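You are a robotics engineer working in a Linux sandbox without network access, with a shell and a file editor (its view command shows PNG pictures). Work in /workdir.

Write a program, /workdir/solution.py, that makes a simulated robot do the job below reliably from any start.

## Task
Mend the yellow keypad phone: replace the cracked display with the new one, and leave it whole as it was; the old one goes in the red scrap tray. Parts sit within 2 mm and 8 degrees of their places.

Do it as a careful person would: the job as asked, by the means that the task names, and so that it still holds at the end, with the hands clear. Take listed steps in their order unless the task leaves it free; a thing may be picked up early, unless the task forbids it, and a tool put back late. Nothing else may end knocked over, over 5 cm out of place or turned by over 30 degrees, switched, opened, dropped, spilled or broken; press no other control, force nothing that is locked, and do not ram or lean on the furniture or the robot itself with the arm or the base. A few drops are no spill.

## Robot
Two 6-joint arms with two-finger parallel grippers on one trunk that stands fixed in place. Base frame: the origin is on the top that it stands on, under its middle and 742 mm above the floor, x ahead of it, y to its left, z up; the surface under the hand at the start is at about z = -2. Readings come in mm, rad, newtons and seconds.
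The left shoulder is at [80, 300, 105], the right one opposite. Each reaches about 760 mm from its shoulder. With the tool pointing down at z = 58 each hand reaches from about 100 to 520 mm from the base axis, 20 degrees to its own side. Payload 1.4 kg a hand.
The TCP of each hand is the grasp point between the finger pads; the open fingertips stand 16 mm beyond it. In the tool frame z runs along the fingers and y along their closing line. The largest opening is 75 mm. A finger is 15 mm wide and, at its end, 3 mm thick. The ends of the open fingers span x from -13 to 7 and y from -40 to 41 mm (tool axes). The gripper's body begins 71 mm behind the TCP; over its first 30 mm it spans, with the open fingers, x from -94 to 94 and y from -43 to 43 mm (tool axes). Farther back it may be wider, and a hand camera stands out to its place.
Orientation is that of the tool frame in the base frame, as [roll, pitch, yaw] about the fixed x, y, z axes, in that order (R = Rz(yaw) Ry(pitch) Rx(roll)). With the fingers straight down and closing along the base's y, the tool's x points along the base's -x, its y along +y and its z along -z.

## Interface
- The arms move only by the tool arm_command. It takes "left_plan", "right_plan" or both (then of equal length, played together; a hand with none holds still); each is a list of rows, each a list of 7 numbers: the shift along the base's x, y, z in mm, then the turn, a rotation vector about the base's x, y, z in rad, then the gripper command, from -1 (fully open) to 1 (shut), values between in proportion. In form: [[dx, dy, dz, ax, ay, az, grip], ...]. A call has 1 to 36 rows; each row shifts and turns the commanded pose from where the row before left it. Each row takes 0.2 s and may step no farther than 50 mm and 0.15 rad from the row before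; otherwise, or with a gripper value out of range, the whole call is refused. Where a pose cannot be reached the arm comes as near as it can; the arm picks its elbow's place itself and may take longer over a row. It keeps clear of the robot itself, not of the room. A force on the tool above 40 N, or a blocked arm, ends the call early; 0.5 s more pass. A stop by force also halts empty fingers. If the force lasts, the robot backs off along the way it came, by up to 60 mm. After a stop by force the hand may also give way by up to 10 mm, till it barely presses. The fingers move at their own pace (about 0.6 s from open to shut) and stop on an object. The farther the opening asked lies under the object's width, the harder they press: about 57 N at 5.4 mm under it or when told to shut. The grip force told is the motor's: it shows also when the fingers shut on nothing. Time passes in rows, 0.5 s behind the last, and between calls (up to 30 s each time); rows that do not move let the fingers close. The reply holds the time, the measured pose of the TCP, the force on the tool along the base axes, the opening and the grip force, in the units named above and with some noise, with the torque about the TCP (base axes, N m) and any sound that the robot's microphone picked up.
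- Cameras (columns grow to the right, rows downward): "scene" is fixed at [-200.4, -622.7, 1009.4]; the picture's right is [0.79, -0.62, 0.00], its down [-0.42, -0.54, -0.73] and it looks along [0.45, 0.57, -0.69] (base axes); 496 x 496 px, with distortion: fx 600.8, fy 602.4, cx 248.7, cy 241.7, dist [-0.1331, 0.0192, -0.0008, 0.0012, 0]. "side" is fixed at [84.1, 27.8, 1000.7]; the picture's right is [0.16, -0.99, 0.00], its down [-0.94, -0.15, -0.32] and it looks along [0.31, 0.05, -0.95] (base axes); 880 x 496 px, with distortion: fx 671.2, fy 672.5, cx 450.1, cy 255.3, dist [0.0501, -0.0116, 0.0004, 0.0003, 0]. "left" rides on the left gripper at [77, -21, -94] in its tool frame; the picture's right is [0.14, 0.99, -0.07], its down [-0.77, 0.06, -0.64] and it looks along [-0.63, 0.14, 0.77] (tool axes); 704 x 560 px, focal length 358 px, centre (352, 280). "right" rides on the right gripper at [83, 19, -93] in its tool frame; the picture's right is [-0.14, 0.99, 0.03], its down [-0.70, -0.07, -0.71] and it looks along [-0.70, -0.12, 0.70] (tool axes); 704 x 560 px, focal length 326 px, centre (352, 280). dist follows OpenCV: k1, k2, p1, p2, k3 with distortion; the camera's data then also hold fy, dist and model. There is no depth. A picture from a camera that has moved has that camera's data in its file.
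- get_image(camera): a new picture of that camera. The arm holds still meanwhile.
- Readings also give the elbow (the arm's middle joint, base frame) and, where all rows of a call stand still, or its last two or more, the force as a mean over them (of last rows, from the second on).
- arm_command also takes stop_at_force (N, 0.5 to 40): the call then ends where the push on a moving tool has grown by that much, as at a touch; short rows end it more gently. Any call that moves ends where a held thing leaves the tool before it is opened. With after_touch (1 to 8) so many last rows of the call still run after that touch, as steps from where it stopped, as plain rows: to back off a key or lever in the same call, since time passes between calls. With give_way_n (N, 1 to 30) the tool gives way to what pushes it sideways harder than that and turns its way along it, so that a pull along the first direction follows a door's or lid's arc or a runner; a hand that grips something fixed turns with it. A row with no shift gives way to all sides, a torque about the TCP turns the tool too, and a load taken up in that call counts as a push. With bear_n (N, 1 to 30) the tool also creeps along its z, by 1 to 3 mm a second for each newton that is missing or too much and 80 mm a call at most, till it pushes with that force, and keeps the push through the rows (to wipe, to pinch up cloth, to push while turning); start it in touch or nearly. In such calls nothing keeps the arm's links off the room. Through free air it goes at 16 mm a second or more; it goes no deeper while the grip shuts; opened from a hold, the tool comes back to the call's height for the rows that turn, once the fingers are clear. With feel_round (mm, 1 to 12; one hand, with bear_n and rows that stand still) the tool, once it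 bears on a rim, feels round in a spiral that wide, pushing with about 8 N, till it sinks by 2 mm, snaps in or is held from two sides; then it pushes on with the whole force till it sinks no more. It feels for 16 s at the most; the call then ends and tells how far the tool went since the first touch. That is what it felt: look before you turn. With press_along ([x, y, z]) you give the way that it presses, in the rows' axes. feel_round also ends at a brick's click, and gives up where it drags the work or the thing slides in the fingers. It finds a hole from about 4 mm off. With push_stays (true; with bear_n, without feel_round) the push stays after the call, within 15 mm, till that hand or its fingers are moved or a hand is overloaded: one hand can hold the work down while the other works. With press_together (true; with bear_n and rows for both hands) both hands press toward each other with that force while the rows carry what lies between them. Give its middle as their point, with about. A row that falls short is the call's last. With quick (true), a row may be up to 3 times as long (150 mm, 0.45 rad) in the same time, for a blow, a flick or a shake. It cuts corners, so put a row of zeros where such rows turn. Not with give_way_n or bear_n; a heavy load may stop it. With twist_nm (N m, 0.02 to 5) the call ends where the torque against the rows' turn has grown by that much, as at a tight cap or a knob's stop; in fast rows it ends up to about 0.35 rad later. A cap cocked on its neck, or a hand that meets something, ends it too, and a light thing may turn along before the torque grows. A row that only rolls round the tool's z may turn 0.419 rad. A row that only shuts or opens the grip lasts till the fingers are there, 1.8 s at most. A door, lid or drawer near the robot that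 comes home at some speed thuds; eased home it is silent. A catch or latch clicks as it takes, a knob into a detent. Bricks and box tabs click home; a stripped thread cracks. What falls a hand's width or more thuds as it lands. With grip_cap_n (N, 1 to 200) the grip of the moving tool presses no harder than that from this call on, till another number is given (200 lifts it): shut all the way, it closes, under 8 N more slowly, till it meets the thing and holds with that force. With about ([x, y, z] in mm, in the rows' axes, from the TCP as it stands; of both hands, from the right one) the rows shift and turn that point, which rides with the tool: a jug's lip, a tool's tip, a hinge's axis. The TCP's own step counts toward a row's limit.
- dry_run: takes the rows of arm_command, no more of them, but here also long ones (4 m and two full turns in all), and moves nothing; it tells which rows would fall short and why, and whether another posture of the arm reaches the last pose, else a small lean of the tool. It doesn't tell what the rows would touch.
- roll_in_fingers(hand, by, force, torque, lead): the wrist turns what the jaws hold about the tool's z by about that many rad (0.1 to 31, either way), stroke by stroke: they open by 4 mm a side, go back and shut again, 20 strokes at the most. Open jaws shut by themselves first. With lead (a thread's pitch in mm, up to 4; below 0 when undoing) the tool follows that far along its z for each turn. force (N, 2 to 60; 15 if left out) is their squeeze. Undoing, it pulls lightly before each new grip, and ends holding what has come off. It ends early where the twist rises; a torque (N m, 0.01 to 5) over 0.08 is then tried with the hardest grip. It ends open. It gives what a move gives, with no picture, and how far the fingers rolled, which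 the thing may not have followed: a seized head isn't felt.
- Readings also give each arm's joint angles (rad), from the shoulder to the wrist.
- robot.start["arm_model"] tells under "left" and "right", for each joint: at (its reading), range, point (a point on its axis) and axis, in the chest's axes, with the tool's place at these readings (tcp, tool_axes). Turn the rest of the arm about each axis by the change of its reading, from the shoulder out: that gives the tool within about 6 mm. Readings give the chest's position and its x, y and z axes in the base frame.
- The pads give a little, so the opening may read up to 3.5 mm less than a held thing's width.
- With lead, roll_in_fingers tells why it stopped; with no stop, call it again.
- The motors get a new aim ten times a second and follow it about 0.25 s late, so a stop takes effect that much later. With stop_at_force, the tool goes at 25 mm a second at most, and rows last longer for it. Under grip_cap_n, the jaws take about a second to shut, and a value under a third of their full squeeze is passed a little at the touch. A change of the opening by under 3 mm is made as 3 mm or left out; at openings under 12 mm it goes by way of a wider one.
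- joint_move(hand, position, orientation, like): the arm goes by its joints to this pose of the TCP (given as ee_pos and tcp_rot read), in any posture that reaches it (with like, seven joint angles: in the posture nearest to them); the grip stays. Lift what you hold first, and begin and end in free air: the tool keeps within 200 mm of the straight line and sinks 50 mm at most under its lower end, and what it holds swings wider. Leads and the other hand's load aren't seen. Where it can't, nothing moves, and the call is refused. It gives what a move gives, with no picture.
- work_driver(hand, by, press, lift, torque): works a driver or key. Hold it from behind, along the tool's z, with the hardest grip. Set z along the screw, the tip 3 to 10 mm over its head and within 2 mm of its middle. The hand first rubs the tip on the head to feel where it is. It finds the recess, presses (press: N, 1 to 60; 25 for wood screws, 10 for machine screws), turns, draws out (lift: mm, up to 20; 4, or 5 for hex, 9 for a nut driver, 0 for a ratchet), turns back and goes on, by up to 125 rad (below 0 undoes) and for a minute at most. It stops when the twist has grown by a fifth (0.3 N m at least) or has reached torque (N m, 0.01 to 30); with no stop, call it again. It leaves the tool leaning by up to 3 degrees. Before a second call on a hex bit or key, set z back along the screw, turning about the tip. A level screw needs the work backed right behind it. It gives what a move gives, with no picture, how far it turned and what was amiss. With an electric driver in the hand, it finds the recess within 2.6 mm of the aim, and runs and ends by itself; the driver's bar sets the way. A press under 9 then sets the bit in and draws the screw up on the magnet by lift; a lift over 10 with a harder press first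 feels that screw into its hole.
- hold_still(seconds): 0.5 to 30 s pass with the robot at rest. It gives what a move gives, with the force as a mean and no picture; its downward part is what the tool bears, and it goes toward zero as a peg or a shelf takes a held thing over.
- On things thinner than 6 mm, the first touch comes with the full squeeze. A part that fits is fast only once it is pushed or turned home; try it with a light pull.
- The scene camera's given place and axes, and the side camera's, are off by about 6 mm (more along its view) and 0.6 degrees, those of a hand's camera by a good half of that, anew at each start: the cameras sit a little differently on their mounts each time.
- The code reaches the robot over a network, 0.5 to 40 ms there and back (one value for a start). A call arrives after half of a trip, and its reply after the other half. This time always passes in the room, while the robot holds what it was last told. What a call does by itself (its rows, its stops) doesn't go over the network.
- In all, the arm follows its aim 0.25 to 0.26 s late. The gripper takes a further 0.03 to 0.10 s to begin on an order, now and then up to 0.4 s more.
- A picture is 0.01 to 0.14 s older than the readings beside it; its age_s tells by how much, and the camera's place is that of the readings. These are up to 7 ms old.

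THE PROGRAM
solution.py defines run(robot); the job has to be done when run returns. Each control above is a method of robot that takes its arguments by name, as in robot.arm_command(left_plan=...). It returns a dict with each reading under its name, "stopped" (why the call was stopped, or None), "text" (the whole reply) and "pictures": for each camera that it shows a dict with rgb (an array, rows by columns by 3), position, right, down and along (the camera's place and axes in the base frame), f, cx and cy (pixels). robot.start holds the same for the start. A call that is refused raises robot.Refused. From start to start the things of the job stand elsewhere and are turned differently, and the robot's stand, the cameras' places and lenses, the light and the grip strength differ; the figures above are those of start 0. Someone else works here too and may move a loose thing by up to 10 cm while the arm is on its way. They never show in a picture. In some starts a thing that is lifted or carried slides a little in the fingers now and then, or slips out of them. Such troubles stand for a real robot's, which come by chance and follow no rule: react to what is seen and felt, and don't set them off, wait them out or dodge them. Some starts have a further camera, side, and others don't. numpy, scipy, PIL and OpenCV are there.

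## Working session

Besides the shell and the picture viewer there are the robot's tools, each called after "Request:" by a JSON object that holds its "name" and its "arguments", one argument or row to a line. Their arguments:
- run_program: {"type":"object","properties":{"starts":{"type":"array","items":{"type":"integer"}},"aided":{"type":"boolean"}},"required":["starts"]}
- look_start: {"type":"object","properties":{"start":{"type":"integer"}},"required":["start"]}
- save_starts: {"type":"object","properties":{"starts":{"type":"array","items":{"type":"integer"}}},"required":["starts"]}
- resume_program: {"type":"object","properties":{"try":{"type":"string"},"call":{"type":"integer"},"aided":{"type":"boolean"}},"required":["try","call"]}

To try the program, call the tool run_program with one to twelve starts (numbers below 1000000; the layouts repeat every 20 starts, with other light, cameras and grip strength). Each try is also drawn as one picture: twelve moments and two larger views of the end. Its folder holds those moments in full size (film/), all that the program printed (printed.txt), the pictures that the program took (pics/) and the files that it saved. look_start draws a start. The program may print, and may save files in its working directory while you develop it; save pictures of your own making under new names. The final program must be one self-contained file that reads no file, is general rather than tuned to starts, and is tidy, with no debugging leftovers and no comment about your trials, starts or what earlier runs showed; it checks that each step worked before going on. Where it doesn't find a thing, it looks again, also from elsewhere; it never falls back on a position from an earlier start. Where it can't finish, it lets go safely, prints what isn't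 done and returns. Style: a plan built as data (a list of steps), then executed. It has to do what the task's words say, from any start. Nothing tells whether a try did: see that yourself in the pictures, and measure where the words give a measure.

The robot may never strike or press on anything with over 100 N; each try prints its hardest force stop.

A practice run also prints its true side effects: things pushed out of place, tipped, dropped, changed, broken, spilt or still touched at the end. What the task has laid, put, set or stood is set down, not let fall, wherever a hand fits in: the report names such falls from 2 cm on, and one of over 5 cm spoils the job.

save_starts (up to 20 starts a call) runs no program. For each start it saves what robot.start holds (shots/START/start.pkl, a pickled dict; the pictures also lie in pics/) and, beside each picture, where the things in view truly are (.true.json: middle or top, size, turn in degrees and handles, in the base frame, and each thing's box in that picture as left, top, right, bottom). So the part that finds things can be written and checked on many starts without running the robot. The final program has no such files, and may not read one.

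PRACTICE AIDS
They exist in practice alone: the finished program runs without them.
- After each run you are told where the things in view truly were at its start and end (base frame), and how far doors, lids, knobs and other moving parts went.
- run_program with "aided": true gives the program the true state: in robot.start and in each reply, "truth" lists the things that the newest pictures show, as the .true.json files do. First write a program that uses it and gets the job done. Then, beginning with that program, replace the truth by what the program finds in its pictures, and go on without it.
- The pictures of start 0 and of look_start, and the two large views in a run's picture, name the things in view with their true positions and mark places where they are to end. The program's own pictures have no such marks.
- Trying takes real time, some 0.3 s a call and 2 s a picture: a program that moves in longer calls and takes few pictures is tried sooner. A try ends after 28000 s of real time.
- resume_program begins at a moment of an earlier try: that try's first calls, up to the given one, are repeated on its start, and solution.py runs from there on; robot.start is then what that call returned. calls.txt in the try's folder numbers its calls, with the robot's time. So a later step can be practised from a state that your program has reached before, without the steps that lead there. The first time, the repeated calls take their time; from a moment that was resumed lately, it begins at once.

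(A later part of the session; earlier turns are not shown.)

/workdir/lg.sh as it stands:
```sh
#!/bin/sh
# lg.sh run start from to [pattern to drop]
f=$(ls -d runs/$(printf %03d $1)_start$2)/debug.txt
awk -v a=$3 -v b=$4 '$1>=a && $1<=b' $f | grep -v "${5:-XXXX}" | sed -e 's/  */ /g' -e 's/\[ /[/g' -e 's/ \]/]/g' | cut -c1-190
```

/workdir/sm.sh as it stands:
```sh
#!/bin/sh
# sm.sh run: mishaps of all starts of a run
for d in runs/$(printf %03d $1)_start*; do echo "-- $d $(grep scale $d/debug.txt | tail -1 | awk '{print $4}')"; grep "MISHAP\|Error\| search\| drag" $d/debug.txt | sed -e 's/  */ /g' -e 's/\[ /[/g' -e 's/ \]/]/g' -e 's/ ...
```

```bash
cd /workdir && cat prog/d_arm.py; cat prog/z_debug.py; cat res.py
```

```text
# ---------------------------------------------------------------- arm

HAND_IN_TOOL = pose((1.4, 0, 15.8), np.diag([-1.0, 1.0, -1.0]))
FULL_OPENING = 75.0
STIFFNESS = np.array([80, 80, 80, 10, 10, 10]) * 1e3    # of the joints, N mm per rad
LEAST_BEND, STEADY_BEND = 0.5, 0.85     # of the elbow; a straighter one is not exact
SWAY = np.array([1, 1, -1, 1, 1, 1])    # neighbouring joints sway against each other


class Arm:
    """The left arm, in terms of hand poses as its motors read them.

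    The joints are soft and stick.  On long moves their aims therefore run ahead by
    what friction takes, and on exact ones they sway by just enough to break loose.
    """

    def __init__(self, robot):
        self.robot = robot
        model = robot.start["arm_model"]["left"]
        chest = np.array(robot.start["chest position"])
        self.used = [i for i, (low, high) in enumerate(model["range"]) if high > low]
        self.zero = np.array(model["at"])[self.used]
        self.limits = np.array(model["range"])[self.used].T
        self.pivots = np.array(model["point"])[self.used] + chest
        self.axes = [axis / norm(axis) for axis in np.array(model["axis"])[self.used]]
        self.rest = pose_from_axes(model["tcp"] + chest, model["tool_axes"]) @ HAND_IN_TOOL
        self.base = pose(self.pivots[0])
        self.sounds = ""
        self.sag = np.zeros(6)
        self.width = FULL_OPENING
        self.read(robot.start)
        self.goal = self.commanded = self.pose

    def read(self, reply):
        turn = Rotation.from_euler("xyz", reply["left_tcp_rot"]).as_matrix()
        self.pose = pose(reply["left_ee_pos"], turn) @ HAND_IN_TOOL
        self.joints = np.array(reply["left_joint angles"])[self.used]
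        self.opening, self.squeeze = reply["left_opening"], reply["left_grip_force"]
        self.sounds += str(reply.get("heard", ""))

    def forward(self, joints):
        """Hand pose and Jacobian at these joint angles."""
        frame, axes, pivots = np.eye(4), [], []
        for axis, pivot, angle in zip(self.axes, self.pivots, joints - self.zero):
            axes.append(frame[:3, :3] @ axis)
            pivots.append(apply(frame, pivot))
            frame = frame @ pose(pivot, axis * angle) @ pose(-pivot)
        frame = frame @ self.rest
        return frame, np.c_[np.cross(axes, frame[:3, 3] - pivots), axes].T

    def inverse(self, goal, joints=None):
        joints = self.joints if joints is None else joints
        for _ in range(40):
            frame, jacobian = self.forward(joints)
            step = np.linalg.lstsq(jacobian, difference(goal, frame), rcond=None)[0]
            if np.abs(step).max() < 1e-5:
                return joints
            joints = joints + step * min(1, 0.25 / np.abs(step).max())
            joints[2] = max(joints[2], self.limits[0, 2])
        raise Mishap("a place is out of reach")

    def reaches(self, goal, bend=LEAST_BEND):
        """Whether the pose leaves play in every joint and keeps the elbow bent."""
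        try:
            joints = self.inverse(goal)
        except Mishap:
            return False
        return joints[2] > bend and np.all(np.abs(joints - self.limits.mean(axis=0))
                                           < np.ptp(self.limits, axis=0) / 2 - 0.06)

    def elbow(self, goal):
        """Where the elbow is when the hand has this pose."""
        point, angles = self.pivots[2], self.inverse(goal) - self.zero
        for i in (1, 0):
            point = apply(pose(self.pivots[i], self.axes[i] * angles[i]), point - self.pivots[i])
        return point

    def leaned(self, goal, bend=LEAST_BEND):
        """The pose with the fingers pointed outward by as little as it takes to reach it."""
        for share in np.linspace(0, 1, 21):
            frame = goal @ pose(turn=(0, -0.6 * share, 0))
            if self.reaches(frame, bend + (LEAST_BEND - bend) * share ** 2):
                return frame
        raise Mishap("a place is out of reach")

    def bearing(self, frame):
        return np.arctan2(*(frame - self.base)[1::-1, 3])

    def friction(self, frame):
        """How far each joint's aim must lead before the joint moves."""
        shoulder = np.clip(4 + 0.09 * distance(frame, self.base), 19, 43)
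        return np.array([15, shoulder, 23, 28, 25, 20]) / 1000

    def give(self):
        """Joint offsets that make the hand pull upward by 1 N, and their height in mm."""
        upward = self.forward(self.joints)[1][2]
        return upward / STIFFNESS, upward @ (upward / STIFFNESS)

    def path(self, goal, pace):
        """Poses and joint angles on an arc round the base, from the last goal to this one."""
        start, whole = self.goal, difference(goal, self.goal)
        count = int(max(norm(whole[:3]), 250 * norm(whole[3:])) / pace) + 1
        polar = [(distance(f, self.base), self.bearing(f)) for f in (start, goal)]
        joints, way = self.joints, []
        for i, (radius, angle) in enumerate(np.linspace(*polar, count + 1)):
            frame = shifted(start, whole * i / count)
            frame[:2, 3] = self.base[:2, 3] + radius * np.array([np.cos(angle), np.sin(angle)])
            joints = self.inverse(frame, joints)
            way.append((frame, joints))
        self.goal = goal
        return way

    def play(self, aims, **options):
        rows, to_tool = [], inv(HAND_IN_TOOL)
        for aim in aims:
            aim = np.clip(aim + self.sag, self.limits[0] + 0.025, self.limits[1] - 0.025)
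            frame = self.forward(aim)[0]
            step = difference(frame @ to_tool, self.commanded @ to_tool)
            count = int(max(norm(step[:3]) / 49, norm(step[3:]) / 0.148)) + 1
            rows += [[*map(float, step / count), self.grip_value()]] * count
            self.commanded = frame
        for first in range(0, len(rows), 36):
            self.send(rows[first:first + 36], **options)

    def send(self, rows, **options):
        reply = self.robot.arm_command(left_plan=rows, **options)
        self.read(reply)
        if reply["stopped"]:
            self.goal = self.commanded = self.pose
            self.sag = np.clip(self.sag, -0.01, 0.01)
            raise Mishap(f"the arm stopped ({reply['stopped']})")

    def grip_value(self):
        return float(1 - 2 * self.width / FULL_OPENING)

    def grip(self, width, squeeze=200):
        self.width = min(width, FULL_OPENING)
        self.send([[0, 0, 0, 0, 0, 0, self.grip_value()]], grip_cap_n=squeeze)

    def travel(self, goal, pace=14):
        way = self.path(goal, pace)
        aims = [joints + 0.85 * self.friction(frame) * np.tanh((joints - before) / 5e-4)
                for (_, before), (frame, joints) in zip(way, way[1:])]
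        self.play(aims + [aims[-1], aims[-1], way[-1][1]])

    def ease(self, goal, swing=(1.0, 1.0), strokes=2, pull=0.0, pace=2.5):
        """Creep to a pose, swaying, and sway on there; pull is an upward force to end with."""
        aims = [joints for _, joints in self.path(goal, pace)[1:]]
        swings = np.r_[np.ones(len(aims)), np.linspace(*swing, strokes)]
        swings *= (-1) ** np.arange(len(swings), 0, -1)
        aims = np.array(aims + [aims[-1]] * strokes) + pull * self.give()[0]
        swayed = aims + np.outer(swings, SWAY * self.friction(goal))
        self.play([*np.repeat(swayed, 2, axis=0), aims[-1]])

    def tug(self, start, pull, roll):
        """Pull upward on something that keeps the hand at `start`; with a roll torque, rock it."""
        joints = self.inverse(start)
        torques = np.r_[0, 0, pull, roll * start[:3, 0]] @ self.forward(joints)[1]
        strokes = (-1, -1, 1, 1, 0) if roll else (0, 0)
        self.play(joints + torques / STIFFNESS + np.outer(strokes, SWAY * self.friction(start)))

    def settle(self, goal, tolerance=1.5):
        """Come to rest at a pose in free air, and learn how the joints sag there."""
        sag_before = self.sag
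        for gain in (0.6, 0.4, *[0.25] * 6):
            self.ease(goal, swing=(1.15, 0.8), strokes=6)
            miss = self.inverse(goal) - self.inverse(self.pose)
            self.sag = np.clip(self.sag + gain * miss, -0.07, 0.07)
            if np.all(np.abs(offset(self.pose, goal)[:3]) < tolerance):
                return
        if norm(offset(self.pose, goal)[:3]) > 5.5:
            self.sag = sag_before
            raise Mishap("something is in the way of the hand")




# ================================================================ development only
import pickle as _pickle, traceback as _tb, time as _time
np.set_printoptions(precision=2, suppress=True, linewidth=200)
class _Logged:
    def __init__(s, robot):
        s._r = robot; s.start = robot.start; s.Refused = robot.Refused; s.log = [('start', {}, s._slim(robot.start))]; s.n = 0; s.t = 0; s.truth = {}
    def _slim(s, r):
        return {k: (v if k != 'pictures' else {c: {a: b for a, b in q.items() if a != 'rgb'} for c, q in v.items()}) for k, v in r.items()}
    def __getattr__(s, n):
        f = getattr(s._r, n)
        def g(**k):
            r = f(**k); s.log.append((n, k, s._slim(r))); s.n += 1; s.t = r.get('time', s.t)
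            if r.get('heard') or r.get('stopped'): _say('   HEARD', r.get('heard'), r.get('stopped'), r.get('left_contact_force'))
            return r
        return g
    def note(s, **k): s.log.append(('note', k, {}))
_L = []; _S = {}
def _say(*a): _L.append('%3d %4.0f ' % (_S['robot'].n, _S['robot'].t) + ' '.join(str(x) for x in a))
def _deg(d): return np.r_[d[:3], np.degrees(d[3:])]
def _wrap(owner, name, after=None, before=None):
    f = owner[name] if isinstance(owner, dict) else getattr(owner, name)
    def g(*a, **k):
        if before: before(*a, **k)
        r = f(*a, **k)
        if after: after(r, *a, **k)
        return r
    if isinstance(owner, dict): owner[name] = g
    else: setattr(owner, name, g)
def _state(j):
    return dict(bias=j.bias.copy(), mounting=j.mounting, read=j.arm.pose, opening=j.arm.opening, held=j.held and j.held.name, hold=j.hold,
                things={t.name: (t.pose, t.seated, t.fallen, t.scale) for t in [j.jig, j.tray, *j.parts.values()]}, ribs=[r.pose for r in j.ribs])
def _nm(a): return [getattr(x, 'name', '') for x in a if hasattr(x, 'name')]
_wrap(globals(), 'fit', after=lambda r, *a, **k: _S.setdefault('q', []).append(round(r[1], 2)))
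_wrap(Bench, 'look', after=lambda r, j: (j.robot.note(tag='look', n=j.robot.n, **_state(j)), _S.pop('q', 0)))
def _saw(r, j, part=None):
    x = ''
    if part is not None and part is j.held: x = 'hold %s' % _deg(offset(inv(j.hold), np.eye(4)))
    elif part is not None: x = 'hand-part %s' % _deg(offset(j.hand, j.where(part)))
    else: x = 'hand %s bias %s' % (_deg(offset(j.hand, j.jig.pose)), _deg(j.bias))
    if part is not None and not part.seated and distance(j.where(part), j.seat(part)) < 15: x += ' seat %s' % _deg(offset(j.where(part), j.seat(part)))
    _say('    see', _S.pop('q', ''), x)
_wrap(Bench, 'see', after=_saw)
_wrap(Bench, 'rescale', after=lambda r, j, f: _say('  scale', round(j.jig.scale, 4)))
_wrap(Bench, 'spot', after=lambda r, j, v, t: _say('  spot', t.name, round(r, 2), sorted(_S.pop('q', [0]))[-1], _deg(offset(t.pose, j.jig.pose)) if r else ''))
_wrap(Bench, 'spot_ribs', after=lambda r, *a: _say('  ribs', [(round(s, 2), *np.round(f[:2, 3]).tolist(), round(np.degrees(heading(f)))) for s, f in r]))
_wrap(Bench, 'track', after=lambda r, j, v, t: r or _say('  LOST', t.name, _S.get('q')))
_wrap(Arm, 'settle', after=lambda r, a, g, *x: _say('      settle', _deg(difference(a.pose, g)), 'sag', a.sag * 1000))
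_wrap(Arm, 'travel', after=lambda r, a, g, **k: _say('      travel', np.round(g[:3, 3]), round(np.degrees(tilt(g))), _deg(difference(a.pose, g))))
_wrap(Arm, 'grip', after=lambda r, a, w, *x: _say('      grip', round(w, 1), a.opening))
_wrap(Handler, 'grip_for', after=lambda r, j, p: p.fallen and _say('  grip_for', r[0][:3, 3], r[1]))
_wrap(Handler, 'best_shift', after=lambda r, j, p: _say('  drag from', np.round(_deg(offset(p.pose, j.jig.pose))), j.best_place(p)[1], 'by', np.round(r[0] @ j.jig.pose[:3, :2]), r[1]))
_wrap(Handler, 'lower', after=lambda r, j, g: _say('    lowered', _deg(offset(j.hand, g))))
_wrap(Handler, 'free_place', after=lambda r, j, p: _say('  place', 'rib' if r[0] else 'table', np.round(offset(r[1], j.jig.pose)[:2])))
_wrap(Handler, 'require_fit', before=lambda j, p, *a: _say('  misfit', p.name, 'held' if j.held else 'free', _deg(offset(j.where(p), j.seat(p)))))
_wrap(Handler, 'unsnap', before=lambda j, p: _S.update(n0=j.robot.n), after=lambda r, j, p: _say('  unsnap', p.name, j.robot.n - _S['n0'], j.robot.log[-2][2].get('left_contact_force'), j.robot.log[-2][2].get('left_wrist_torque'), j.arm.sounds))
_wrap(Handler, 'require_parted', after=lambda r, j, p: _say('  parted', _S.pop('q', '')))
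_wrap(Job, 'survey', after=lambda r, j, _: j.robot.note(tag='map', bare=j.table.bare.copy()))
for _n in 'grasp lift release set_down hover press recover search approach bed_down'.split(): _wrap(Handler, _n, before=lambda j, *a, _n=_n, **k: _say(' ', _n, *_nm(a)))
for _n in {v for v, _ in PLAN}: _wrap(Job, _n, before=lambda j, *a, _n=_n: _say('==', _n, *_nm(a)))
_wrap(Mishap, '__init__', before=lambda e, m: 'out of reach' in m or _say('!! MISHAP', m, _S.get('q', '')))
_run = run
def run(robot):
    _S['robot'] = robot = _Logged(robot)
    try: _run(robot)
    except Exception: _say(_tb.format_exc()); print(_tb.format_exc()[-600:])
    finally:
        _pickle.dump(robot.log, open('log.pkl', 'wb')); open('debug.txt', 'w').write('\n'.join(_L) + '\n')
# res.py run start call [exp]: build solution.py that goes on from that call with the job's state restored
import sys,base64,zlib,re
exec(open('tmp/base.py').read())
run_,st,call=map(int,sys.argv[1:4]); L=load(run_,st); start=L[0][2]
tool=lambda r: pose(r['left_ee_pos'],Rotation.from_euler('xyz',r['left_tcp_rot']).as_matrix())
cmd=tool(start); i=0; g=-1; bare=None
for n,k,r in L[1:]:
    if n=='note':
        if 'things' in k: state=k
        if 'bare' in k: bare=k['bare']
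        continue
    if i==call: break
    i+=1
    if n=='arm_command':
        for row in k['left_plan']: cmd=shifted(cmd,np.array(row[:6])); g=row[6]
        if r['stopped']: cmd=tool(r)
step=0; sag=np.zeros(6)
for l in open(glob.glob(f'runs/{run_:03d}_start{st}')[0]+'/debug.txt'):
    w=l.split()
    if not w[0].isdigit() or int(w[0])>call: break
    if w[2]=='==': step=[n for n,p in enumerate(PLAN) if p[0]==w[3] and (len(w)==4 or p[1]==' '.join(w[4:]))][0]
    if ' sag ' in l: sag=np.array(re.findall(r'-?[\d.]+(?:e-?\d+)?',l.split('sag')[1]),float)/1000
blob=base64.b64encode(zlib.compress(pickle.dumps(dict(state=state,bare=bare,cmd=cmd,g=g,step=step,sag=sag,start={k:start[k] for k in ('arm_model','chest position')})))).decode()
src=''.join(open(f).read() for f in sorted(glob.glob('prog/[a-e]_*.py')))+open('exp/common.py').read()+'''
def restore(robot):
    import base64, zlib, pickle
    D = pickle.loads(zlib.decompress(base64.b64decode(%r))); k = D['state']
    robot.start = {**robot.start, **D['start']}; robot.log[0][2].update(D['start'])
    j = Job(robot); j.bias = k['bias']; j.mounting = k['mounting']; j.hold = k['hold']
    for t in [j.jig, j.tray, *j.parts.values()]: t.pose, t.seated, t.fallen, t.scale = k['things'].get(t.name) or (None, True, False, j.jig.scale)
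    j.held = j.parts.get(k['held']); j.ribs = [Thing("rib",RIB_ON_MAT,pose=q) for q in k['ribs']]
    if k.get('mat') is not None: j.mat = k['mat']
    j.table = TableMap.__new__(TableMap); j.table.points = grid(j.jig.pose[:3, 3], 330, 3.0); j.table.bare = D['bare']; j.table.update = lambda *a: None
    j.arm.commanded = D['cmd'] @ HAND_IN_TOOL; j.arm.width = (1 - D['g']) * FULL_OPENING / 2; j.arm.sag = D['sag']
    return j, D['step']
def run(robot):
    j, step = restore(robot)
    for verb, name in PLAN[step:]:
        if not attempt(j, verb + ' ' + name, lambda: getattr(j, verb)(j.parts.get(name))): return
    print('done')
''' % blob
if len(sys.argv)>4: src+=open(f'exp/{sys.argv[4]}.py').read()
open('solution.py','w').write(src+open('prog/z_debug.py').read()); print(PLAN[step],state['held'],state['n'])
```

```bash
cd /workdir && ./lg.sh 61 74 296 400 'settle\|travel'
```

```text
299 575 see [0.9] hand-part [-2.21 0.99 8.3 0.03 -0.05 -0.02]
302 584 see [0.91] hand-part [-2.45 -0.72 -1.3 -0.01 0.14 0.02]
303 585 grip 31.9 38.2
304 585 see [0.91] hand-part [-2.49 0.07 -1.23 -0.24 0.08 0.02]
304 585 lift board
306 589 see [0.86, 0.89] hold [-2.21 0.21 -1.56 -0.14 -0.01 -0.08] seat [-1.03 -0.75 12.29 0.14 0.43 0.11]
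306 589 place rib [-116. -157.]
308 593 ribs [(0.61, 240.0, -67.0, -3)]
308 593 set_down
309 595 HEARD None stopped in row 4 (left hand): the held thing left the tool; the commanded pose is now the measured one [-1.1, 1.8, -1.0]
309 595 !! MISHAP the arm stopped (stopped in row 4 (left hand): the held thing left the tool; the commanded pose is now the measured one) [0.87]
309 595 recover
311 598 grip 40.2 40.0
312 600 == park board
312 600 grasp board
313 601 grip 44.7 45.1
313 601 approach board
317 604 drag from [-124. -121. 7. 0. 0. 0.] 12.0 by [-16. 24.] 12.0
317 604 grip_for [-32.54 0. -1.6] False
322 616 see [0.8, 0.81, 0.62, 0.65, 0.8, 0.81, 0.68, 0.65] hand-part [-32.76 0.06 11.47 -0.17 -0.25 -0.08]
324 626 bed_down board
325 627 grip 36.1 38.4
326 629 HEARD None stopped in row 6 (left hand): the held thing left the tool; the commanded pose is now the measured one [-0.2, 0.0, -0.2]
326 629 !! MISHAP the arm stopped (stopped in row 6 (left hand): the held thing left the tool; the commanded pose is now the measured one) 
326 629 recover
328 632 grip 45.3 45.3
329 635 == park board
329 635 grasp board
330 636 grip 44.7 45.3
330 636 approach board
333 639 drag from [-125. -120. 7. 0. 0. -1.] 12.0 by [-16. 24.] 12.0
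333 639 grip_for [-32.54 0. -1.6] False
337 648 see [0.78, 0.78, 0.66, 0.71, 0.78, 0.78, 0.66, 0.71] hand-part [-32.9 -0.51 11.65 0.01 0.14 0.18]
339 657 bed_down board
340 658 grip 36.1 38.2
341 659 HEARD None stopped in row 4 (left hand): the held thing left the tool; the commanded pose is now the measured one [-0.8, 0.5, 0.4]
341 659 !! MISHAP the arm stopped (stopped in row 4 (left hand): the held thing left the tool; the commanded pose is now the measured one) 
341 659 recover
343 662 grip 45.3 45.3
344 666 == park board
344 666 grasp board
345 667 grip 44.7 45.3
345 667 approach board
348 670 drag from [-125. -119. 6. 0. 0. -2.] 12.0 by [-8. 10.] 12.0
349 672 grip 16 16.3
352 678 see hand [-124.94 -118.42 19.46 0.32 0.05 -1.86] bias [-0.3 0.83 2.34 0.12 -1.1 0.25]
354 686 lowered [-0.48 1.08 -0.51 0.09 -0.12 -0.14]
355 693 recover
358 700 grip 44.7 44.4
358 700 approach board
360 701 drag from [-126. -117. 7. -11. 0. -2.] 12.0 by [-15. 25.] 12.0
360 701 grip_for [-1.89 0. -1.6] False
363 708 see [0.55, 0.83, 0.86] hand-part [-2.51 2.03 13.06 0.27 -0.03 -0.05]
365 712 see [0.51, 0.83, 0.46, 0.28] hand-part [-2.39 0.62 10.36 0.12 0.28 -0.17]
367 721 bed_down board
368 722 grip 36.1 35.2
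368 722 !! MISHAP the fingers missed the board 
368 722 recover
370 725 grip 43.2 43.2
371 728 == park board
371 728 grasp board
372 729 grip 44.7 43.2
372 729 approach board
374 731 drag from [-126. -121. 7. -0. 0. -2.] 12.0 by [-15. 25.] 12.0
375 733 grip 16 16.3
378 739 see hand [-126.62 -122.03 18.45 -0.09 -0.11 -2.09] bias [-0.3 0.83 2.34 0.12 -1.1 0.25]
381 751 lowered [1.35 -0.62 -1.12 -0.09 -0.17 0.2]
383 764 recover
386 770 grip 44.7 45.3
386 770 approach board
391 776 drag from [-128. -118. 7. -11. -0. -3.] 12.0 by [-15. 11.] 12.0
391 776 grip_for [-1.89 -0. -1.6] False
394 783 see [0.54, 0.83, 0.76, 0.73] hand-part [-2.05 0.61 12.07 0.29 0.09 -0.19]
396 792 bed_down board
397 793 grip 36.1 36.6
397 793 !! MISHAP the fingers missed the board 
397 793 recover
399 796 grip 44.6 44.4
400 800 == park board
400 800 grasp board
```

```bash
cd /workdir && ./lg.sh 61 59 226 300 'settle\|travel'; echo ....; grep -c . runs/061_start59/debug.txt; ./sm.sh 61 60 | sed -n '/start59/,/start60/p' | tail -22
```

```text
226 409 see [0.94] hand-part [21.98 -0.48 8.46 -0.49 0.29 -0.82]
226 409 == park board
226 409 grasp board
227 410 grip 50.6 50.6
232 420 see [0.92] hand-part [-1.46 -1.29 9.2 0.16 -0.1 -0.07]
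235 428 see [0.91] hand-part [-1.03 0.19 -1.13 -0.03 0.05 0.03]
236 430 grip 31.8 37.8
237 430 see [0.92] hand-part [-1.04 0.11 -1.14 0.13 0.01 0.02]
237 430 lift board
239 434 see [0.96, 0.9] hold [-0.94 0.09 -1.16 -0.12 0. 0.01] seat [0.92 -0.21 11.78 -0.18 0.01 0.15]
239 434 place rib [-96. -96.]
240 436 HEARD None stopped in row 6 (left hand): the held thing left the tool; the commanded pose is now the measured one [0.9, -0.5, 0.4]
240 436 !! MISHAP the arm stopped (stopped in row 6 (left hand): the held thing left the tool; the commanded pose is now the measured one) 
240 436 recover
242 438 grip 39.7 39.7
243 441 == park board
243 441 grasp board
244 442 grip 44.6 44.7
244 442 approach board
246 443 LOST board [0.97, 0.16, 0.16, 0.19, 0.15, 0.21, 0.22, 0.28, 0.36]
246 443 spot board 0.89 0.97 [-34.55 -52.58 8.25 11.15 0.3 -3.76]
248 448 drag from [-34. -53. 8. 11. 0. -4.] 12.0 by [-0. -6.] 12.0
248 448 grip_for [8.11 0. -1.6] False
252 459 see [0.97, 0.46, 0.87] hand-part [7.83 -0.98 8.48 -0.4 0.26 0.21]
254 467 bed_down board
255 468 grip 36.0 35.7
255 468 !! MISHAP the fingers missed the board 
255 468 recover
257 471 grip 43.7 43.7
258 475 == park board
258 475 grasp board
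259 475 grip 44.6 43.7
259 475 approach board
261 477 drag from [-35. -50. 8. 16. 1. -8.] 12.0 by [8. -4.] 12.0
261 477 grip_for [-40.54 0. -1.6] False
265 486 see [0.92, 0.31, 0.8, 0.64, 0.45] hand-part [-39.67 -2.63 7.62 -0.85 0.18 0.23]
267 490 see [0.9, 0.32, 0.8, 0.64, 0.38, 0.35, 0.8, 0.64, 0.57] hand-part [-41.07 -0.58 10.01 -0.03 -0.14 0.02]
269 499 bed_down board
270 500 grip 36.0 36.8
270 500 !! MISHAP the fingers missed the board 
270 500 recover
272 503 grip 44.8 44.7
273 507 == park board
273 507 grasp board
274 507 grip 44.6 44.7
274 507 approach board
277 511 drag from [-35. -50. 8. 16. 1. -8.] 12.0 by [-0. -3.] 12.0
278 513 grip 16 15.8
281 519 see [0.95] hand [-35. -50.4 22.18 0. -0.02 -7.39] bias [-1.63 -0.32 1.41 0.8 -1.65 4.41]
283 528 lowered [-1.12 0.49 0.84 0.21 0.3 -0.15]
284 532 recover
287 538 grip 44.6 44.7
287 538 approach board
289 540 drag from [-35. -52. 8. 14. 1. -10.] 12.0 by [-10. -9.] 12.0
289 540 grip_for [8.11 -0. -1.6] False
293 550 see [0.95, 0.49, 0.8, 0.8, 0.3, 0.51, 0.8, 0.42, 0.53] hand-part [8.51 -0.69 7.73 -0.98 0.05 -0.07]
295 559 bed_down board
296 560 grip 36.0 35.7
296 560 !! MISHAP the fingers missed the board 
296 560 recover
298 563 grip 43.7 43.7
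299 566 == park board
299 566 grasp board
300 567 grip 44.6 43.7
300 567 approach board
....
457
296 560  the fingers missed the board 
302 569 drag from [-35. -52. 8. 15. 1. -10.] 12.0 by [-10. -9.] 12.0
315 604 drag from [-36. -54. 9. 18. -0. -11.] 12.0 by [15. -6.] 12.0
323 626  the fingers missed the board 
329 635 drag from [-36. -53. 9. 19. -0. -11.] 12.0 by [15. -6.] 12.0
342 668 drag from [-26. -56. 7. 13. 2. -12.] 12.0 by [16. -3.] 12.0
351 693  the fingers missed the board 
357 702 drag from [-26. -56. 7. 13. 2. -12.] 12.0 by [16. -3.] 12.0
369 734 drag from [-12. -59. 7. 12. 1. -12.] 12.0 by [16. -3.] 12.0
377 755  the fingers missed the board 
383 764 drag from [-12. -59. 7. 12. 1. -12.] 12.0 by [16. -3.] 12.0
395 796 drag from [2. -62. 6. 11. 1. -12.] 12.0 by [16. -3.] 12.0
403 817  the fingers missed the board 
409 826 drag from [2. -62. 6. 11. 1. -12.] 12.0 by [16. -3.] 12.0
422 860 drag from [9. -66. 5. -0. 6. -5.] 10.5 by [23. -8.] 12.0
431 883  the fingers missed the board 
438 893 drag from [9. -65. 3. -5. 1. -2.] 3.0 by [-0. -10.] 12.0
452 931 drag from [9. -67. 3. -5. 1. -3.] 6.0 by [15. -11.] 12.0
468 968 drag from [12. -68. 3. -5. 1. -5.] 7.5 by [23. -8.] 12.0
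485 1010 drag from [16. -68. 3. -5. 1. -7.] 10.5 by [-17. -4.] 12.0
494 1032  the fingers missed the board 
-- runs/061_start60 0.9853
```

```bash
cd /workdir && cat pv.py; ls runs/061_start59/pics | head -5; ls runs/061_start59/pics | wc -l; grep -n "get_image" runs/061_start59/calls.txt | sed -n '70,110p' | cut -c1-40 | tr '\n' ';'; cat tmp/base.py
```

```text
# pv.py scale cols run:start:n ... [crop=x0,y0,x1,y1] [g=gamma]
import sys; from dev import *
a=sys.argv[1:]; opt=dict(x.split('=') for x in a if '=' in x); a=[x for x in a if '=' not in x]; ims=[]; C={}
crop=tuple(map(int,opt['crop'].split(','))) if 'crop' in opt else (0,0,704,560)
for x in a[2:]:
    run,st,n=map(int,x.split(':')); L=C.setdefault((run,st),None) or load(run,st); C[run,st]=L; i=0; f=None
    for nm,k,r in L[1:]:
        if nm=='note': continue
        i+=1
        if 'left' in r.get('pictures',{}) and (i<=n or f is None): f=r['pictures']['left']['file']
    im=cv2.imread(f)[::-1,::-1][crop[1]:crop[3],crop[0]:crop[2]]; im=(255*(im/255.)**float(opt.get('g',.75))).astype(np.uint8)
    im=cv2.resize(im,None,fx=float(a[0]),fy=float(a[0]),interpolation=cv2.INTER_AREA if float(a[0])<1 else cv2.INTER_CUBIC); cv2.putText(im,x,(4,14),0,.45,(0,0,255),1); ims.append(im)
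mont(ims,'tmp/m.png',int(a[1]),flip=False)
000_left.json
000_left.png
000_right.json
000_right.png
000_scene.json
216
307:307 580.4 s get_image;315:315 603.8 s get_image;318:318 611.2 s get_image;320:320 615.3 s get_image;329:329 635.2 s get_image;333:333 643.1 s get_image;342:342 668.4 s get_image;345:345 675.7 s get_image;348:348 683.2 s get_image;357:357 702.0 s get_image;361:361 709.6 s get_image;369:369 733.8 s get_image;372:372 740.9 s get_image;374:374 745.0 s get_image;383:383 764.3 s get_image;387:387 771.9 s get_image;395:395 796.2 s get_image;398:398 803.3 s get_image;400:400 807.4 s get_image;409:409 826.5 s get_image;413:413 834.3 s get_image;422:422 860.2 s get_image;426:426 869.2 s get_image;428:428 872.9 s get_image;438:438 893.3 s get_image;443:443 904.6 s get_image;452:452 930.9 s get_image;456:456 938.6 s get_image;466:466 965.8 s get_image;468:468 967.6 s get_image;472:472 975.1 s get_image;483:483 1007.9 s get_image;485:485 1009.6 s get_image;489:489 1018.3 s get_image;491:491 1022.3 s get_image;from dev import *
import time
exec(''.join(open(f).read() for f in sorted(glob.glob('/workdir/prog/[a-e]_*.py'))))
np.set_printoptions(precision=2,suppress=True,linewidth=200)
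dg=lambda d:np.r_[d[:3],np.degrees(d[3:])]
class R_:
    def get_image(s,camera): return dict(pictures=dict(left=s.pic))
MM=pickle.load(open('/workdir/tmp/mounts2.pkl','rb'))[1]; JJ=pickle.load(open('/workdir/tmp/jig3.pkl','rb'))
def job23(st):
    S=shots(23,st); T={o['tag']:o for o in S}; rb=R_(); rb.start=S[0]['start']; rb.pic=S[0]['pic']; j=Job(rb)
    def at(tag): rb.pic=T[tag]['pic']; j.arm.read(T[tag]['r']); return j.look()
    j.mounting=inv(MM[st]@HAND_IN_TOOL)
    j.jig.pose=JJ[st][1]
    for x in [j.jig,*j.parts.values()]: x.scale=JJ[st][2]
    j.sight_jig(at('near'))
    return j,at,start_of(st)[1]
def replay(run,st):
    """returns job, at(n) -> view with the state of the look at call n, list of ns"""
    L=load(run,st); rb=R_(); rb.start=L[0][2]; looks={}; r=L[0][2]
    for i,(n,k,x) in enumerate(L):
        if 'left_ee_pos' in x: r=x
        if n=='note' and k['tag']=='look': looks[k['n']]=(k,L[i-1][2]['pictures']['left'],r)
    rb.pic=[x[2]['pictures']['left'] for x in L[1:] if x[0]=='get_image'][0]; j=Job(rb); j.log=L
    def at(n):
        k,p,r=looks[n]; p=dict(p); p['rgb']=rgb(p); rb.pic=p; j.arm.read(r); j.bias=k['bias'].copy(); j.mounting=k['mounting']; j.hold=k['hold']
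        for t in [j.jig,j.tray,*j.parts.values()]: t.pose,t.seated,t.fallen,t.scale=k['things'].get(t.name) or (k['things']['phone'] if t.name=='jig' else (None,True,False,j.jig.scale))
        j.held=j.parts.get(k['held']); j.ribs=[Thing("rib",RIB_ON_MAT,pose=q) for q in k['ribs']]
        v=j.look(); v.rgb=p['rgb']; return v
    return j,at,sorted(looks)
def overlay(v,scene,s=2,pad=20,gamma=.7,box=None):
    line=outline(v,scene); off,q=edges_nearby(line,4); good=((abs(off)<1)&(q>.3)).any(1); uv=line.pixels
    x0,y0,x1,y1=box or (max(0,int(uv[:,0].min())-pad),max(0,int(uv[:,1].min())-pad),min(v.size[0],int(uv[:,0].max())+pad),min(v.size[1],int(uv[:,1].max())+pad))
    c=cv2.resize(v.rgb[y0:y1,x0:x1,::-1],None,fx=s,fy=s,interpolation=cv2.INTER_CUBIC); c=(255*(c/255.)**gamma).astype(np.uint8)
    for p,g in zip(uv,good): cv2.circle(c,tuple(np.round(((p-(x0,y0)+.5)*s-.5)*16).astype(int)),18,(0,255,0) if g else (0,0,255),-1,cv2.LINE_AA,4)
    return c
def plan(v,F,k,z,xr,yr,s=7,gamma=.6):
    """rectified view of plane z (nominal jig coords) of frame F (jig-like origin); x up, y left"""
    xs=np.arange(xr[1],xr[0],-1/s); ys=np.arange(yr[1],yr[0],-1/s); Y,X=np.meshgrid(ys,xs)
    u=v.project(apply(F,np.dstack([X,Y,0*X+z])*k))[0].astype(np.float32)
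    im=cv2.remap(v.rgb[:,:,::-1].copy(),u,None,cv2.INTER_CUBIC); im=(255*(im/255.)**gamma).astype(np.uint8)
    for x in range(int(np.ceil(xr[0]/10))*10,int(xr[1]),10):
        cv2.putText(im,str(x),(0,int((xr[1]-x)*s)+4),0,.4,(0,0,255))
        for y in range(int(np.ceil(yr[0]/10))*10,int(yr[1]),10): cv2.drawMarker(im,(int((yr[1]-y)*s),int((xr[1]-x)*s)),(0,0,255),cv2.MARKER_CROSS,5)
    return im
```

```bash
cd /workdir && cat prog/c_vision.py
```

```text
# ---------------------------------------------------------------- vision

# Halves the part of a colour difference that light and shade can explain.
HUE_FIRST = np.eye(3, dtype=np.float32) - np.float32(0.5 / 3)


def tone(rgb):
    """Colour on a scale where differences do not depend on exposure or cast."""
    return np.log(np.asarray(rgb, np.float32) + 12) @ HUE_FIRST


class View:
    """A picture together with the pose of the camera that took it."""

    def __init__(self, picture, camera):
        self.camera = camera
        self.image = cv2.GaussianBlur(np.asarray(picture["rgb"], np.float32), (0, 0), 0.7)
        self.size = np.array(self.image.shape[1::-1])
        self.focal = float(picture["f"])
        self.centre = np.array([picture["cx"], picture["cy"]]) - 0.5

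    def project(self, points):
        """Pixels and depths of points."""
        local = apply(inv(self.camera), points)
        depth = np.maximum(local[..., 2], 1)
        return local[..., :2] / depth[..., None] * self.focal + self.centre, depth

    def inside(self, pixels, margin=4):
        return ((pixels > margin) & (pixels < self.size - 1 - margin)).all(axis=-1)

    def colours(self, pixels):
        return cv2.remap(self.image, pixels.astype(np.float32), None, cv2.INTER_LINEAR,
                         borderMode=cv2.BORDER_REPLICATE)

    def paint(self, solids):
        """Function that tells which solid (counted from 1) is seen at given pixels."""
        labels = np.zeros(self.size[::-1], np.uint8)
        for number, solid in enumerate(solids, 1):
            pixels, depth = self.project(solid.corners)
            if depth.max() > 15:
                fill(labels, pixels, number)

        def seen_at(pixels):
            index = np.clip(np.round(pixels), 0, self.size - 1).astype(int)
            return labels[index[..., 1], index[..., 0]]
        return seen_at

    def ground_plan(self, points, screens):
        """Tones at a grid of points, and which of them are not hidden by the screens."""
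        pixels, depth = self.project(points)
        visible = self.inside(pixels) & (depth > 15) & (self.paint(screens)(pixels) == 0)
        visible = cv2.erode(visible.astype(np.uint8), np.ones((3, 3), np.uint8)) > 0
        return tone(self.colours(pixels)), visible


def fill(image, points, value):
    hull = cv2.convexHull(points.astype(np.float32))
    cv2.fillConvexPoly(image, np.round(hull * 16).astype(np.int32), value, cv2.LINE_8, 4)


def outline(view, scene, spacing=4.0):
    """Visible points on the outlines of the solids that move, with the contrast expected there."""
    scene = sorted(scene, key=lambda solid: solid.layer)
    rows = [np.zeros((0, 7))]
    for number, solid in enumerate(scene, 1):
        if not (solid.moves and solid.weight):
            continue
        pixels, depth = view.project(solid.corners)
        if depth.min() < 15:
            continue
        first = cv2.convexHull(pixels.astype(np.float32), returnPoints=False)[:, 0]
        second = np.roll(first, -1)
        sides = pixels[second] - pixels[first]
        lengths = norm(sides, axis=1) + 1e-9
        run = np.r_[0, np.cumsum(lengths)]
        count = int(np.clip(run[-1] / spacing, 12, 400))
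        along = (np.arange(count) + 0.5) * run[-1] / count
        side = np.searchsorted(run, along) - 1
        a, b, share = first[side], second[side], (along - run[side]) / lengths[side]
        share = (share * depth[a] / (share * depth[a] + (1 - share) * depth[b]))[:, None]
        rows.append(np.c_[solid.corners[a] * (1 - share) + solid.corners[b] * share,
                          sides[side, ::-1] * (1, -1) / lengths[side, None],
                          np.tile((number, solid.weight), (count, 1))])
    rows = np.vstack(rows)
    points, normals, own = rows[:, :3], rows[:, 3:5], rows[:, 5].astype(int)
    pixels = view.project(points)[0]
    seen_at = view.paint(scene)
    deep, within, beside, beyond = (seen_at(pixels + d * normals) for d in (-2.5, -1, 2, 3.5))
    tones = tone([COLOURS["ground"]] + [COLOURS[solid.colour] for solid in scene])
    contrast = tones[beside] - tones[own]
    strength = norm(contrast, axis=1)
    keep = ((deep <= own) & (within == own) & (beside < own) & (beyond < own)
            & view.inside(pixels) & (strength > 0.15))
    return SimpleNamespace(points=points[keep], pixels=pixels[keep], normals=normals[keep],
                           weights=rows[keep, 6], strength=strength[keep], view=view,
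                           contrast=contrast[keep] / strength[keep, None])


def edges_nearby(line, reach):
    """Offsets and qualities of the picture's edges along each normal of an outline."""
    steps = np.arange(-reach - 2, reach + 3.0)
    pixels = line.pixels[:, None] + steps[:, None] * line.normals[:, None]
    tangents = line.normals[:, None, ::-1] * (1, -1)
    profile = sum(line.view.colours(pixels + d * tangents) for d in (-1.3, 0, 1.3)) / 3
    slope = norm(profile[:, 2:] - profile[:, :-2], axis=2)
    before, here, after = slope[:, :-2], slope[:, 1:-1], slope[:, 2:]
    change = tone(profile[:, 4:]) - tone(profile[:, :-4])
    wanted = np.einsum("nkc,nc->nk", change, line.contrast)
    quality = ((here >= before) & (here > after) & (here > 5)) * 1.0
    quality *= np.clip((wanted - 0.04) / np.minimum(0.45 * line.strength[:, None], 0.3), 0, 1)
    quality *= np.clip(2 * wanted / (norm(change, axis=2) + 1e-6) - 0.4, 0, 1)
    fraction = 0.5 * (before - after) / np.minimum(before - 2 * here + after, -1e-6)
    return steps[2:-2] + np.clip(fraction, -0.5, 0.5), quality


def edges_afar(line, reach):
    """Like edges_nearby, from the shift, turn and zoom that suit the whole outline best."""
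    tones = tone(cv2.GaussianBlur(line.view.image, (0, 0), 1.3))
    slopes = np.dstack([cv2.Sobel(tones, -1, 1, 0), cv2.Sobel(tones, -1, 0, 1)]) / 8
    spokes = (line.pixels - line.pixels.mean(axis=0)) @ (1, 1j)
    changes = 0.035 * (np.arange(-2, 3) if reach > 30 else np.arange(-1, 2))
    warps = np.array([spokes * (zoom + 1j * turn) for zoom in changes for turn in changes])
    warps = np.stack([warps.real, warps.imag], axis=-1)
    half, rim = reach // 2, int(np.abs(warps).max() / 2) + 1
    size, pad = 2 * half + 1, 2 * (half + rim)
    slopes = np.pad(slopes, ((pad, pad), (pad, pad), (0, 0)))
    probes = (line.normals[:, :, None] * line.contrast[:, None]).reshape(-1, 6).astype(np.float32)
    corners = np.round(warps / 2).astype(int) + rim
    votes = np.zeros((len(warps), size, size), np.float32)
    for i, (u, v) in enumerate(np.round(line.pixels).astype(int)):
        window = slopes[v:v + 2 * pad + 1:2, u:u + 2 * pad + 1:2]
        vote = np.clip(window @ probes[i] / 0.05 - 0.1, 0, 1) * float(line.weights[i])
        for tally, (column, row) in zip(votes, corners[:, i]):
            tally += vote[row:row + size, column:column + size]
    best, row, column = np.unravel_index(votes.argmax(), votes.shape)
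    moves = warps[best] + 2 * (np.array([column, row]) - half)
    return (moves * line.normals).sum(axis=1)[:, None], np.full((len(moves), 1), 1e5)


def fit(sights, pivot, spread, reach=0):
    """Move the solids that move until their outlines lie on the edges in the pictures.

    sights are pairs of a view and a scene; spread tells how far the solids may be
    expected to shift along and turn about the axes of pivot; reach is the width of
    the first search in pixels.  Gives the moved pivot and the share of the outline found.
    """
    prior = np.diag(np.asarray(spread, float) ** -2)
    stages = [(edges_afar, reach, 6, (1e3,) * 4)] if reach else []
    stages += [(edges_nearby, 7, 4, (6, 4, 3, 2, 2)), (edges_nearby, 4, 4, (2, 1.5, 1.2, 1.2))]
    frame = pivot
    for find_edges, width, spacing, blurs in stages:
        motion, matches = frame @ inv(pivot), []
        for view, scene in sights:
            moved = [placed([s], motion, True)[0] if s.moves else s for s in scene]
            line = outline(view, moved, spacing)
            if len(line.points) < 15:
                return pivot, 0.0
            matches.append((line, apply(inv(frame), line.points), *find_edges(line, width)))
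        for blur in blurs:
            matrix, pull, shares = prior.copy(), -prior @ offset(frame, pivot), []
            for line, local, offsets, quality in matches:
                view = line.view
                pixels, depth = view.project(apply(frame, local))
                misses = offsets - ((pixels - line.pixels) * line.normals).sum(axis=1)[:, None]
                trust = quality / (1 + (misses / blur) ** 2) ** 2
                best = np.arange(len(trust)), trust.argmax(axis=1)
                slope = np.c_[line.normals * view.focal,
                              -(line.normals * (pixels - view.centre)).sum(axis=1)]
                slope = slope / depth[:, None] @ (inv(view.camera) @ frame)[:3, :3]
                slope = np.c_[slope, np.cross(local, slope)]
                weighted = slope.T * trust[best] * line.weights / blur ** 2
                matrix += weighted @ slope
                pull += weighted @ misses[best]
                found = (np.abs(misses[best]) < 1) & (quality[best] > 0.3)
                shares.append(np.average(found, weights=line.weights))
            step = np.linalg.solve(matrix, pull)
            frame = frame @ pose(step[:3], step[3:])
    return frame, float(np.mean(shares))


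def fit_lying(view, solids, backdrop, guess, reach, rise=8.0, margin=0.03):
    """Like fit; a thing that was level stays so unless a tilt suits better by a margin."""
    def fit_from(pivot, lean):
        scene = backdrop + placed(solids, pivot, moves=True)
        return fit([(view, scene)], pivot, (12, 12, rise, lean, lean, 0.15), reach)

    level, share = fit_from(levelled(guess), 0.004)
    best, to_beat = (levelled(level), share), share + margin * (tilt(guess) < 0.035)
    for roll, enough in ((0, 1.0), (0.45, 0.85), (-0.45, 0.85)):
        if to_beat < enough:
            tilted, share = fit_from(guess @ pose(turn=(roll, 0, 0)), 0.15)
            if share > to_beat:
                best, to_beat = (tilted, share), share
    return best


def grid(centre, half, cell):
    """Level square grid of points; columns run along x and rows along y."""
    steps = np.arange(-int(half / cell), int(half / cell) + 1) * cell
    x, y = np.meshgrid(steps, steps)
    return np.dstack([x, y, 0 * x]) + centre


def likely_places(view, solids, near, radius, turns, screens, count=3, cell=1.5):
    """Scores and poses, best first, where the colours look like these solids lying level."""
    points = grid(near[:3, 3], radius + np.abs(solids[0].corners).max() + 8, cell)
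    image, visible = view.ground_plan(points, screens)
    if not visible.any():
        return []
    visible = visible.astype(np.float32)
    image = (image - image[visible > 0].mean(axis=0)) * visible[..., None]
    channels, energy = cv2.split(image), (image ** 2).sum(axis=2)
    ray = near[:3, 3] - view.camera[:3, 3]

    def sums(values, stencil):
        return cv2.filter2D(values, -1, np.ascontiguousarray(stencil, np.float32),
                            borderType=cv2.BORDER_CONSTANT)

    solids, scores = sorted(solids, key=lambda solid: solid.layer), []
    tones = tone([COLOURS["ground"]] + [COLOURS[solid.colour] for solid in solids])
    for turn in turns:
        shapes = [apply(pose(turn=(0, 0, heading(near) + turn)), s.corners) for s in solids]
        shapes = [(s[:, :2] - s[:, 2:] * ray[:2] / ray[2]) / cell for s in shapes]
        half = int(np.abs(np.vstack(shapes)).max()) + 5
        labels = np.zeros((2 * half + 1, 2 * half + 1), np.uint8)
        for number, shape in enumerate(shapes, 1):
            fill(labels, shape + half, number)
        mask = cv2.dilate(labels, np.ones((7, 7), np.uint8)) > 0
        model = (tones[labels] - tones[labels[mask]].mean(axis=0)) * mask[..., None]
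        area = np.maximum(sums(visible, mask), 1)
        both, of_image = 0, sums(energy, mask)
        of_model = sums(visible, (model ** 2).sum(axis=2))
        for channel, wanted in zip(channels, cv2.split(model)):
            image_sum, model_sum = sums(channel, mask), sums(visible, wanted)
            both += sums(channel, wanted) - image_sum * model_sum / area
            of_image -= image_sum ** 2 / area
            of_model -= model_sum ** 2 / area
        of_model = np.maximum(of_model, 0.6 * (model ** 2).sum())
        scores.append(both / np.sqrt(np.maximum(of_image, 0.1 * of_model) * of_model))
    best, which, places = np.max(scores, axis=0), np.argmax(scores, axis=0), []
    best[norm(points - near[:3, 3], axis=2) > radius] = 0
    for _ in range(count):
        peak = np.unravel_index(best.argmax(), best.shape)
        frame = pose(points[peak], (0, 0, heading(near) + turns[which[peak]]))
        places.append((float(best[peak]), frame))
        best[norm(points - points[peak], axis=2) < 42] = 0
    return places


class TableMap:
    """Where the table showed its prevailing colour when it was last seen."""
    CELL = 3.0

    def __init__(self, middle):
        self.points = grid(middle, 330, self.CELL)
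        self.tones = np.full(self.points.shape, np.nan)
        self.bare = np.zeros(self.points.shape[:2], bool)

    def update(self, view, screens):
        tones, visible = view.ground_plan(self.points, screens)
        visible &= norm(self.points - view.camera[:3, 3], axis=2) < 340
        self.tones[visible] = cv2.blur(tones, (3, 3))[visible]
        change = self.tones - np.nanmedian(self.tones, axis=(0, 1))
        hue_change = change - change.mean(axis=2, keepdims=True)
        self.bare = (norm(hue_change, axis=2) < 0.16) & (norm(change, axis=2) < 0.6)

    def is_bare(self, frame, half_length, half_width):
        x, y = np.meshgrid(np.linspace(-1, 1, 25) * half_length,
                           np.linspace(-1, 1, 17) * half_width)
        cells = (apply(frame, np.dstack([x, y, 0 * x])) - self.points[0, 0]) / self.CELL
        cells = np.clip(np.round(cells), 0, len(self.bare) - 1).astype(int)
        return self.bare[cells[..., 1], cells[..., 0]].mean() > 0.985
```

```bash
cd /workdir && python pv.py 0.7 3 61:59:248 61:59:252 61:59:254 61:59:255 61:59:267 61:59:269 61:74:317 61:74:322 61:74:324 61:74:326 61:74:365 61:74:367
```

```text
(no output)
```

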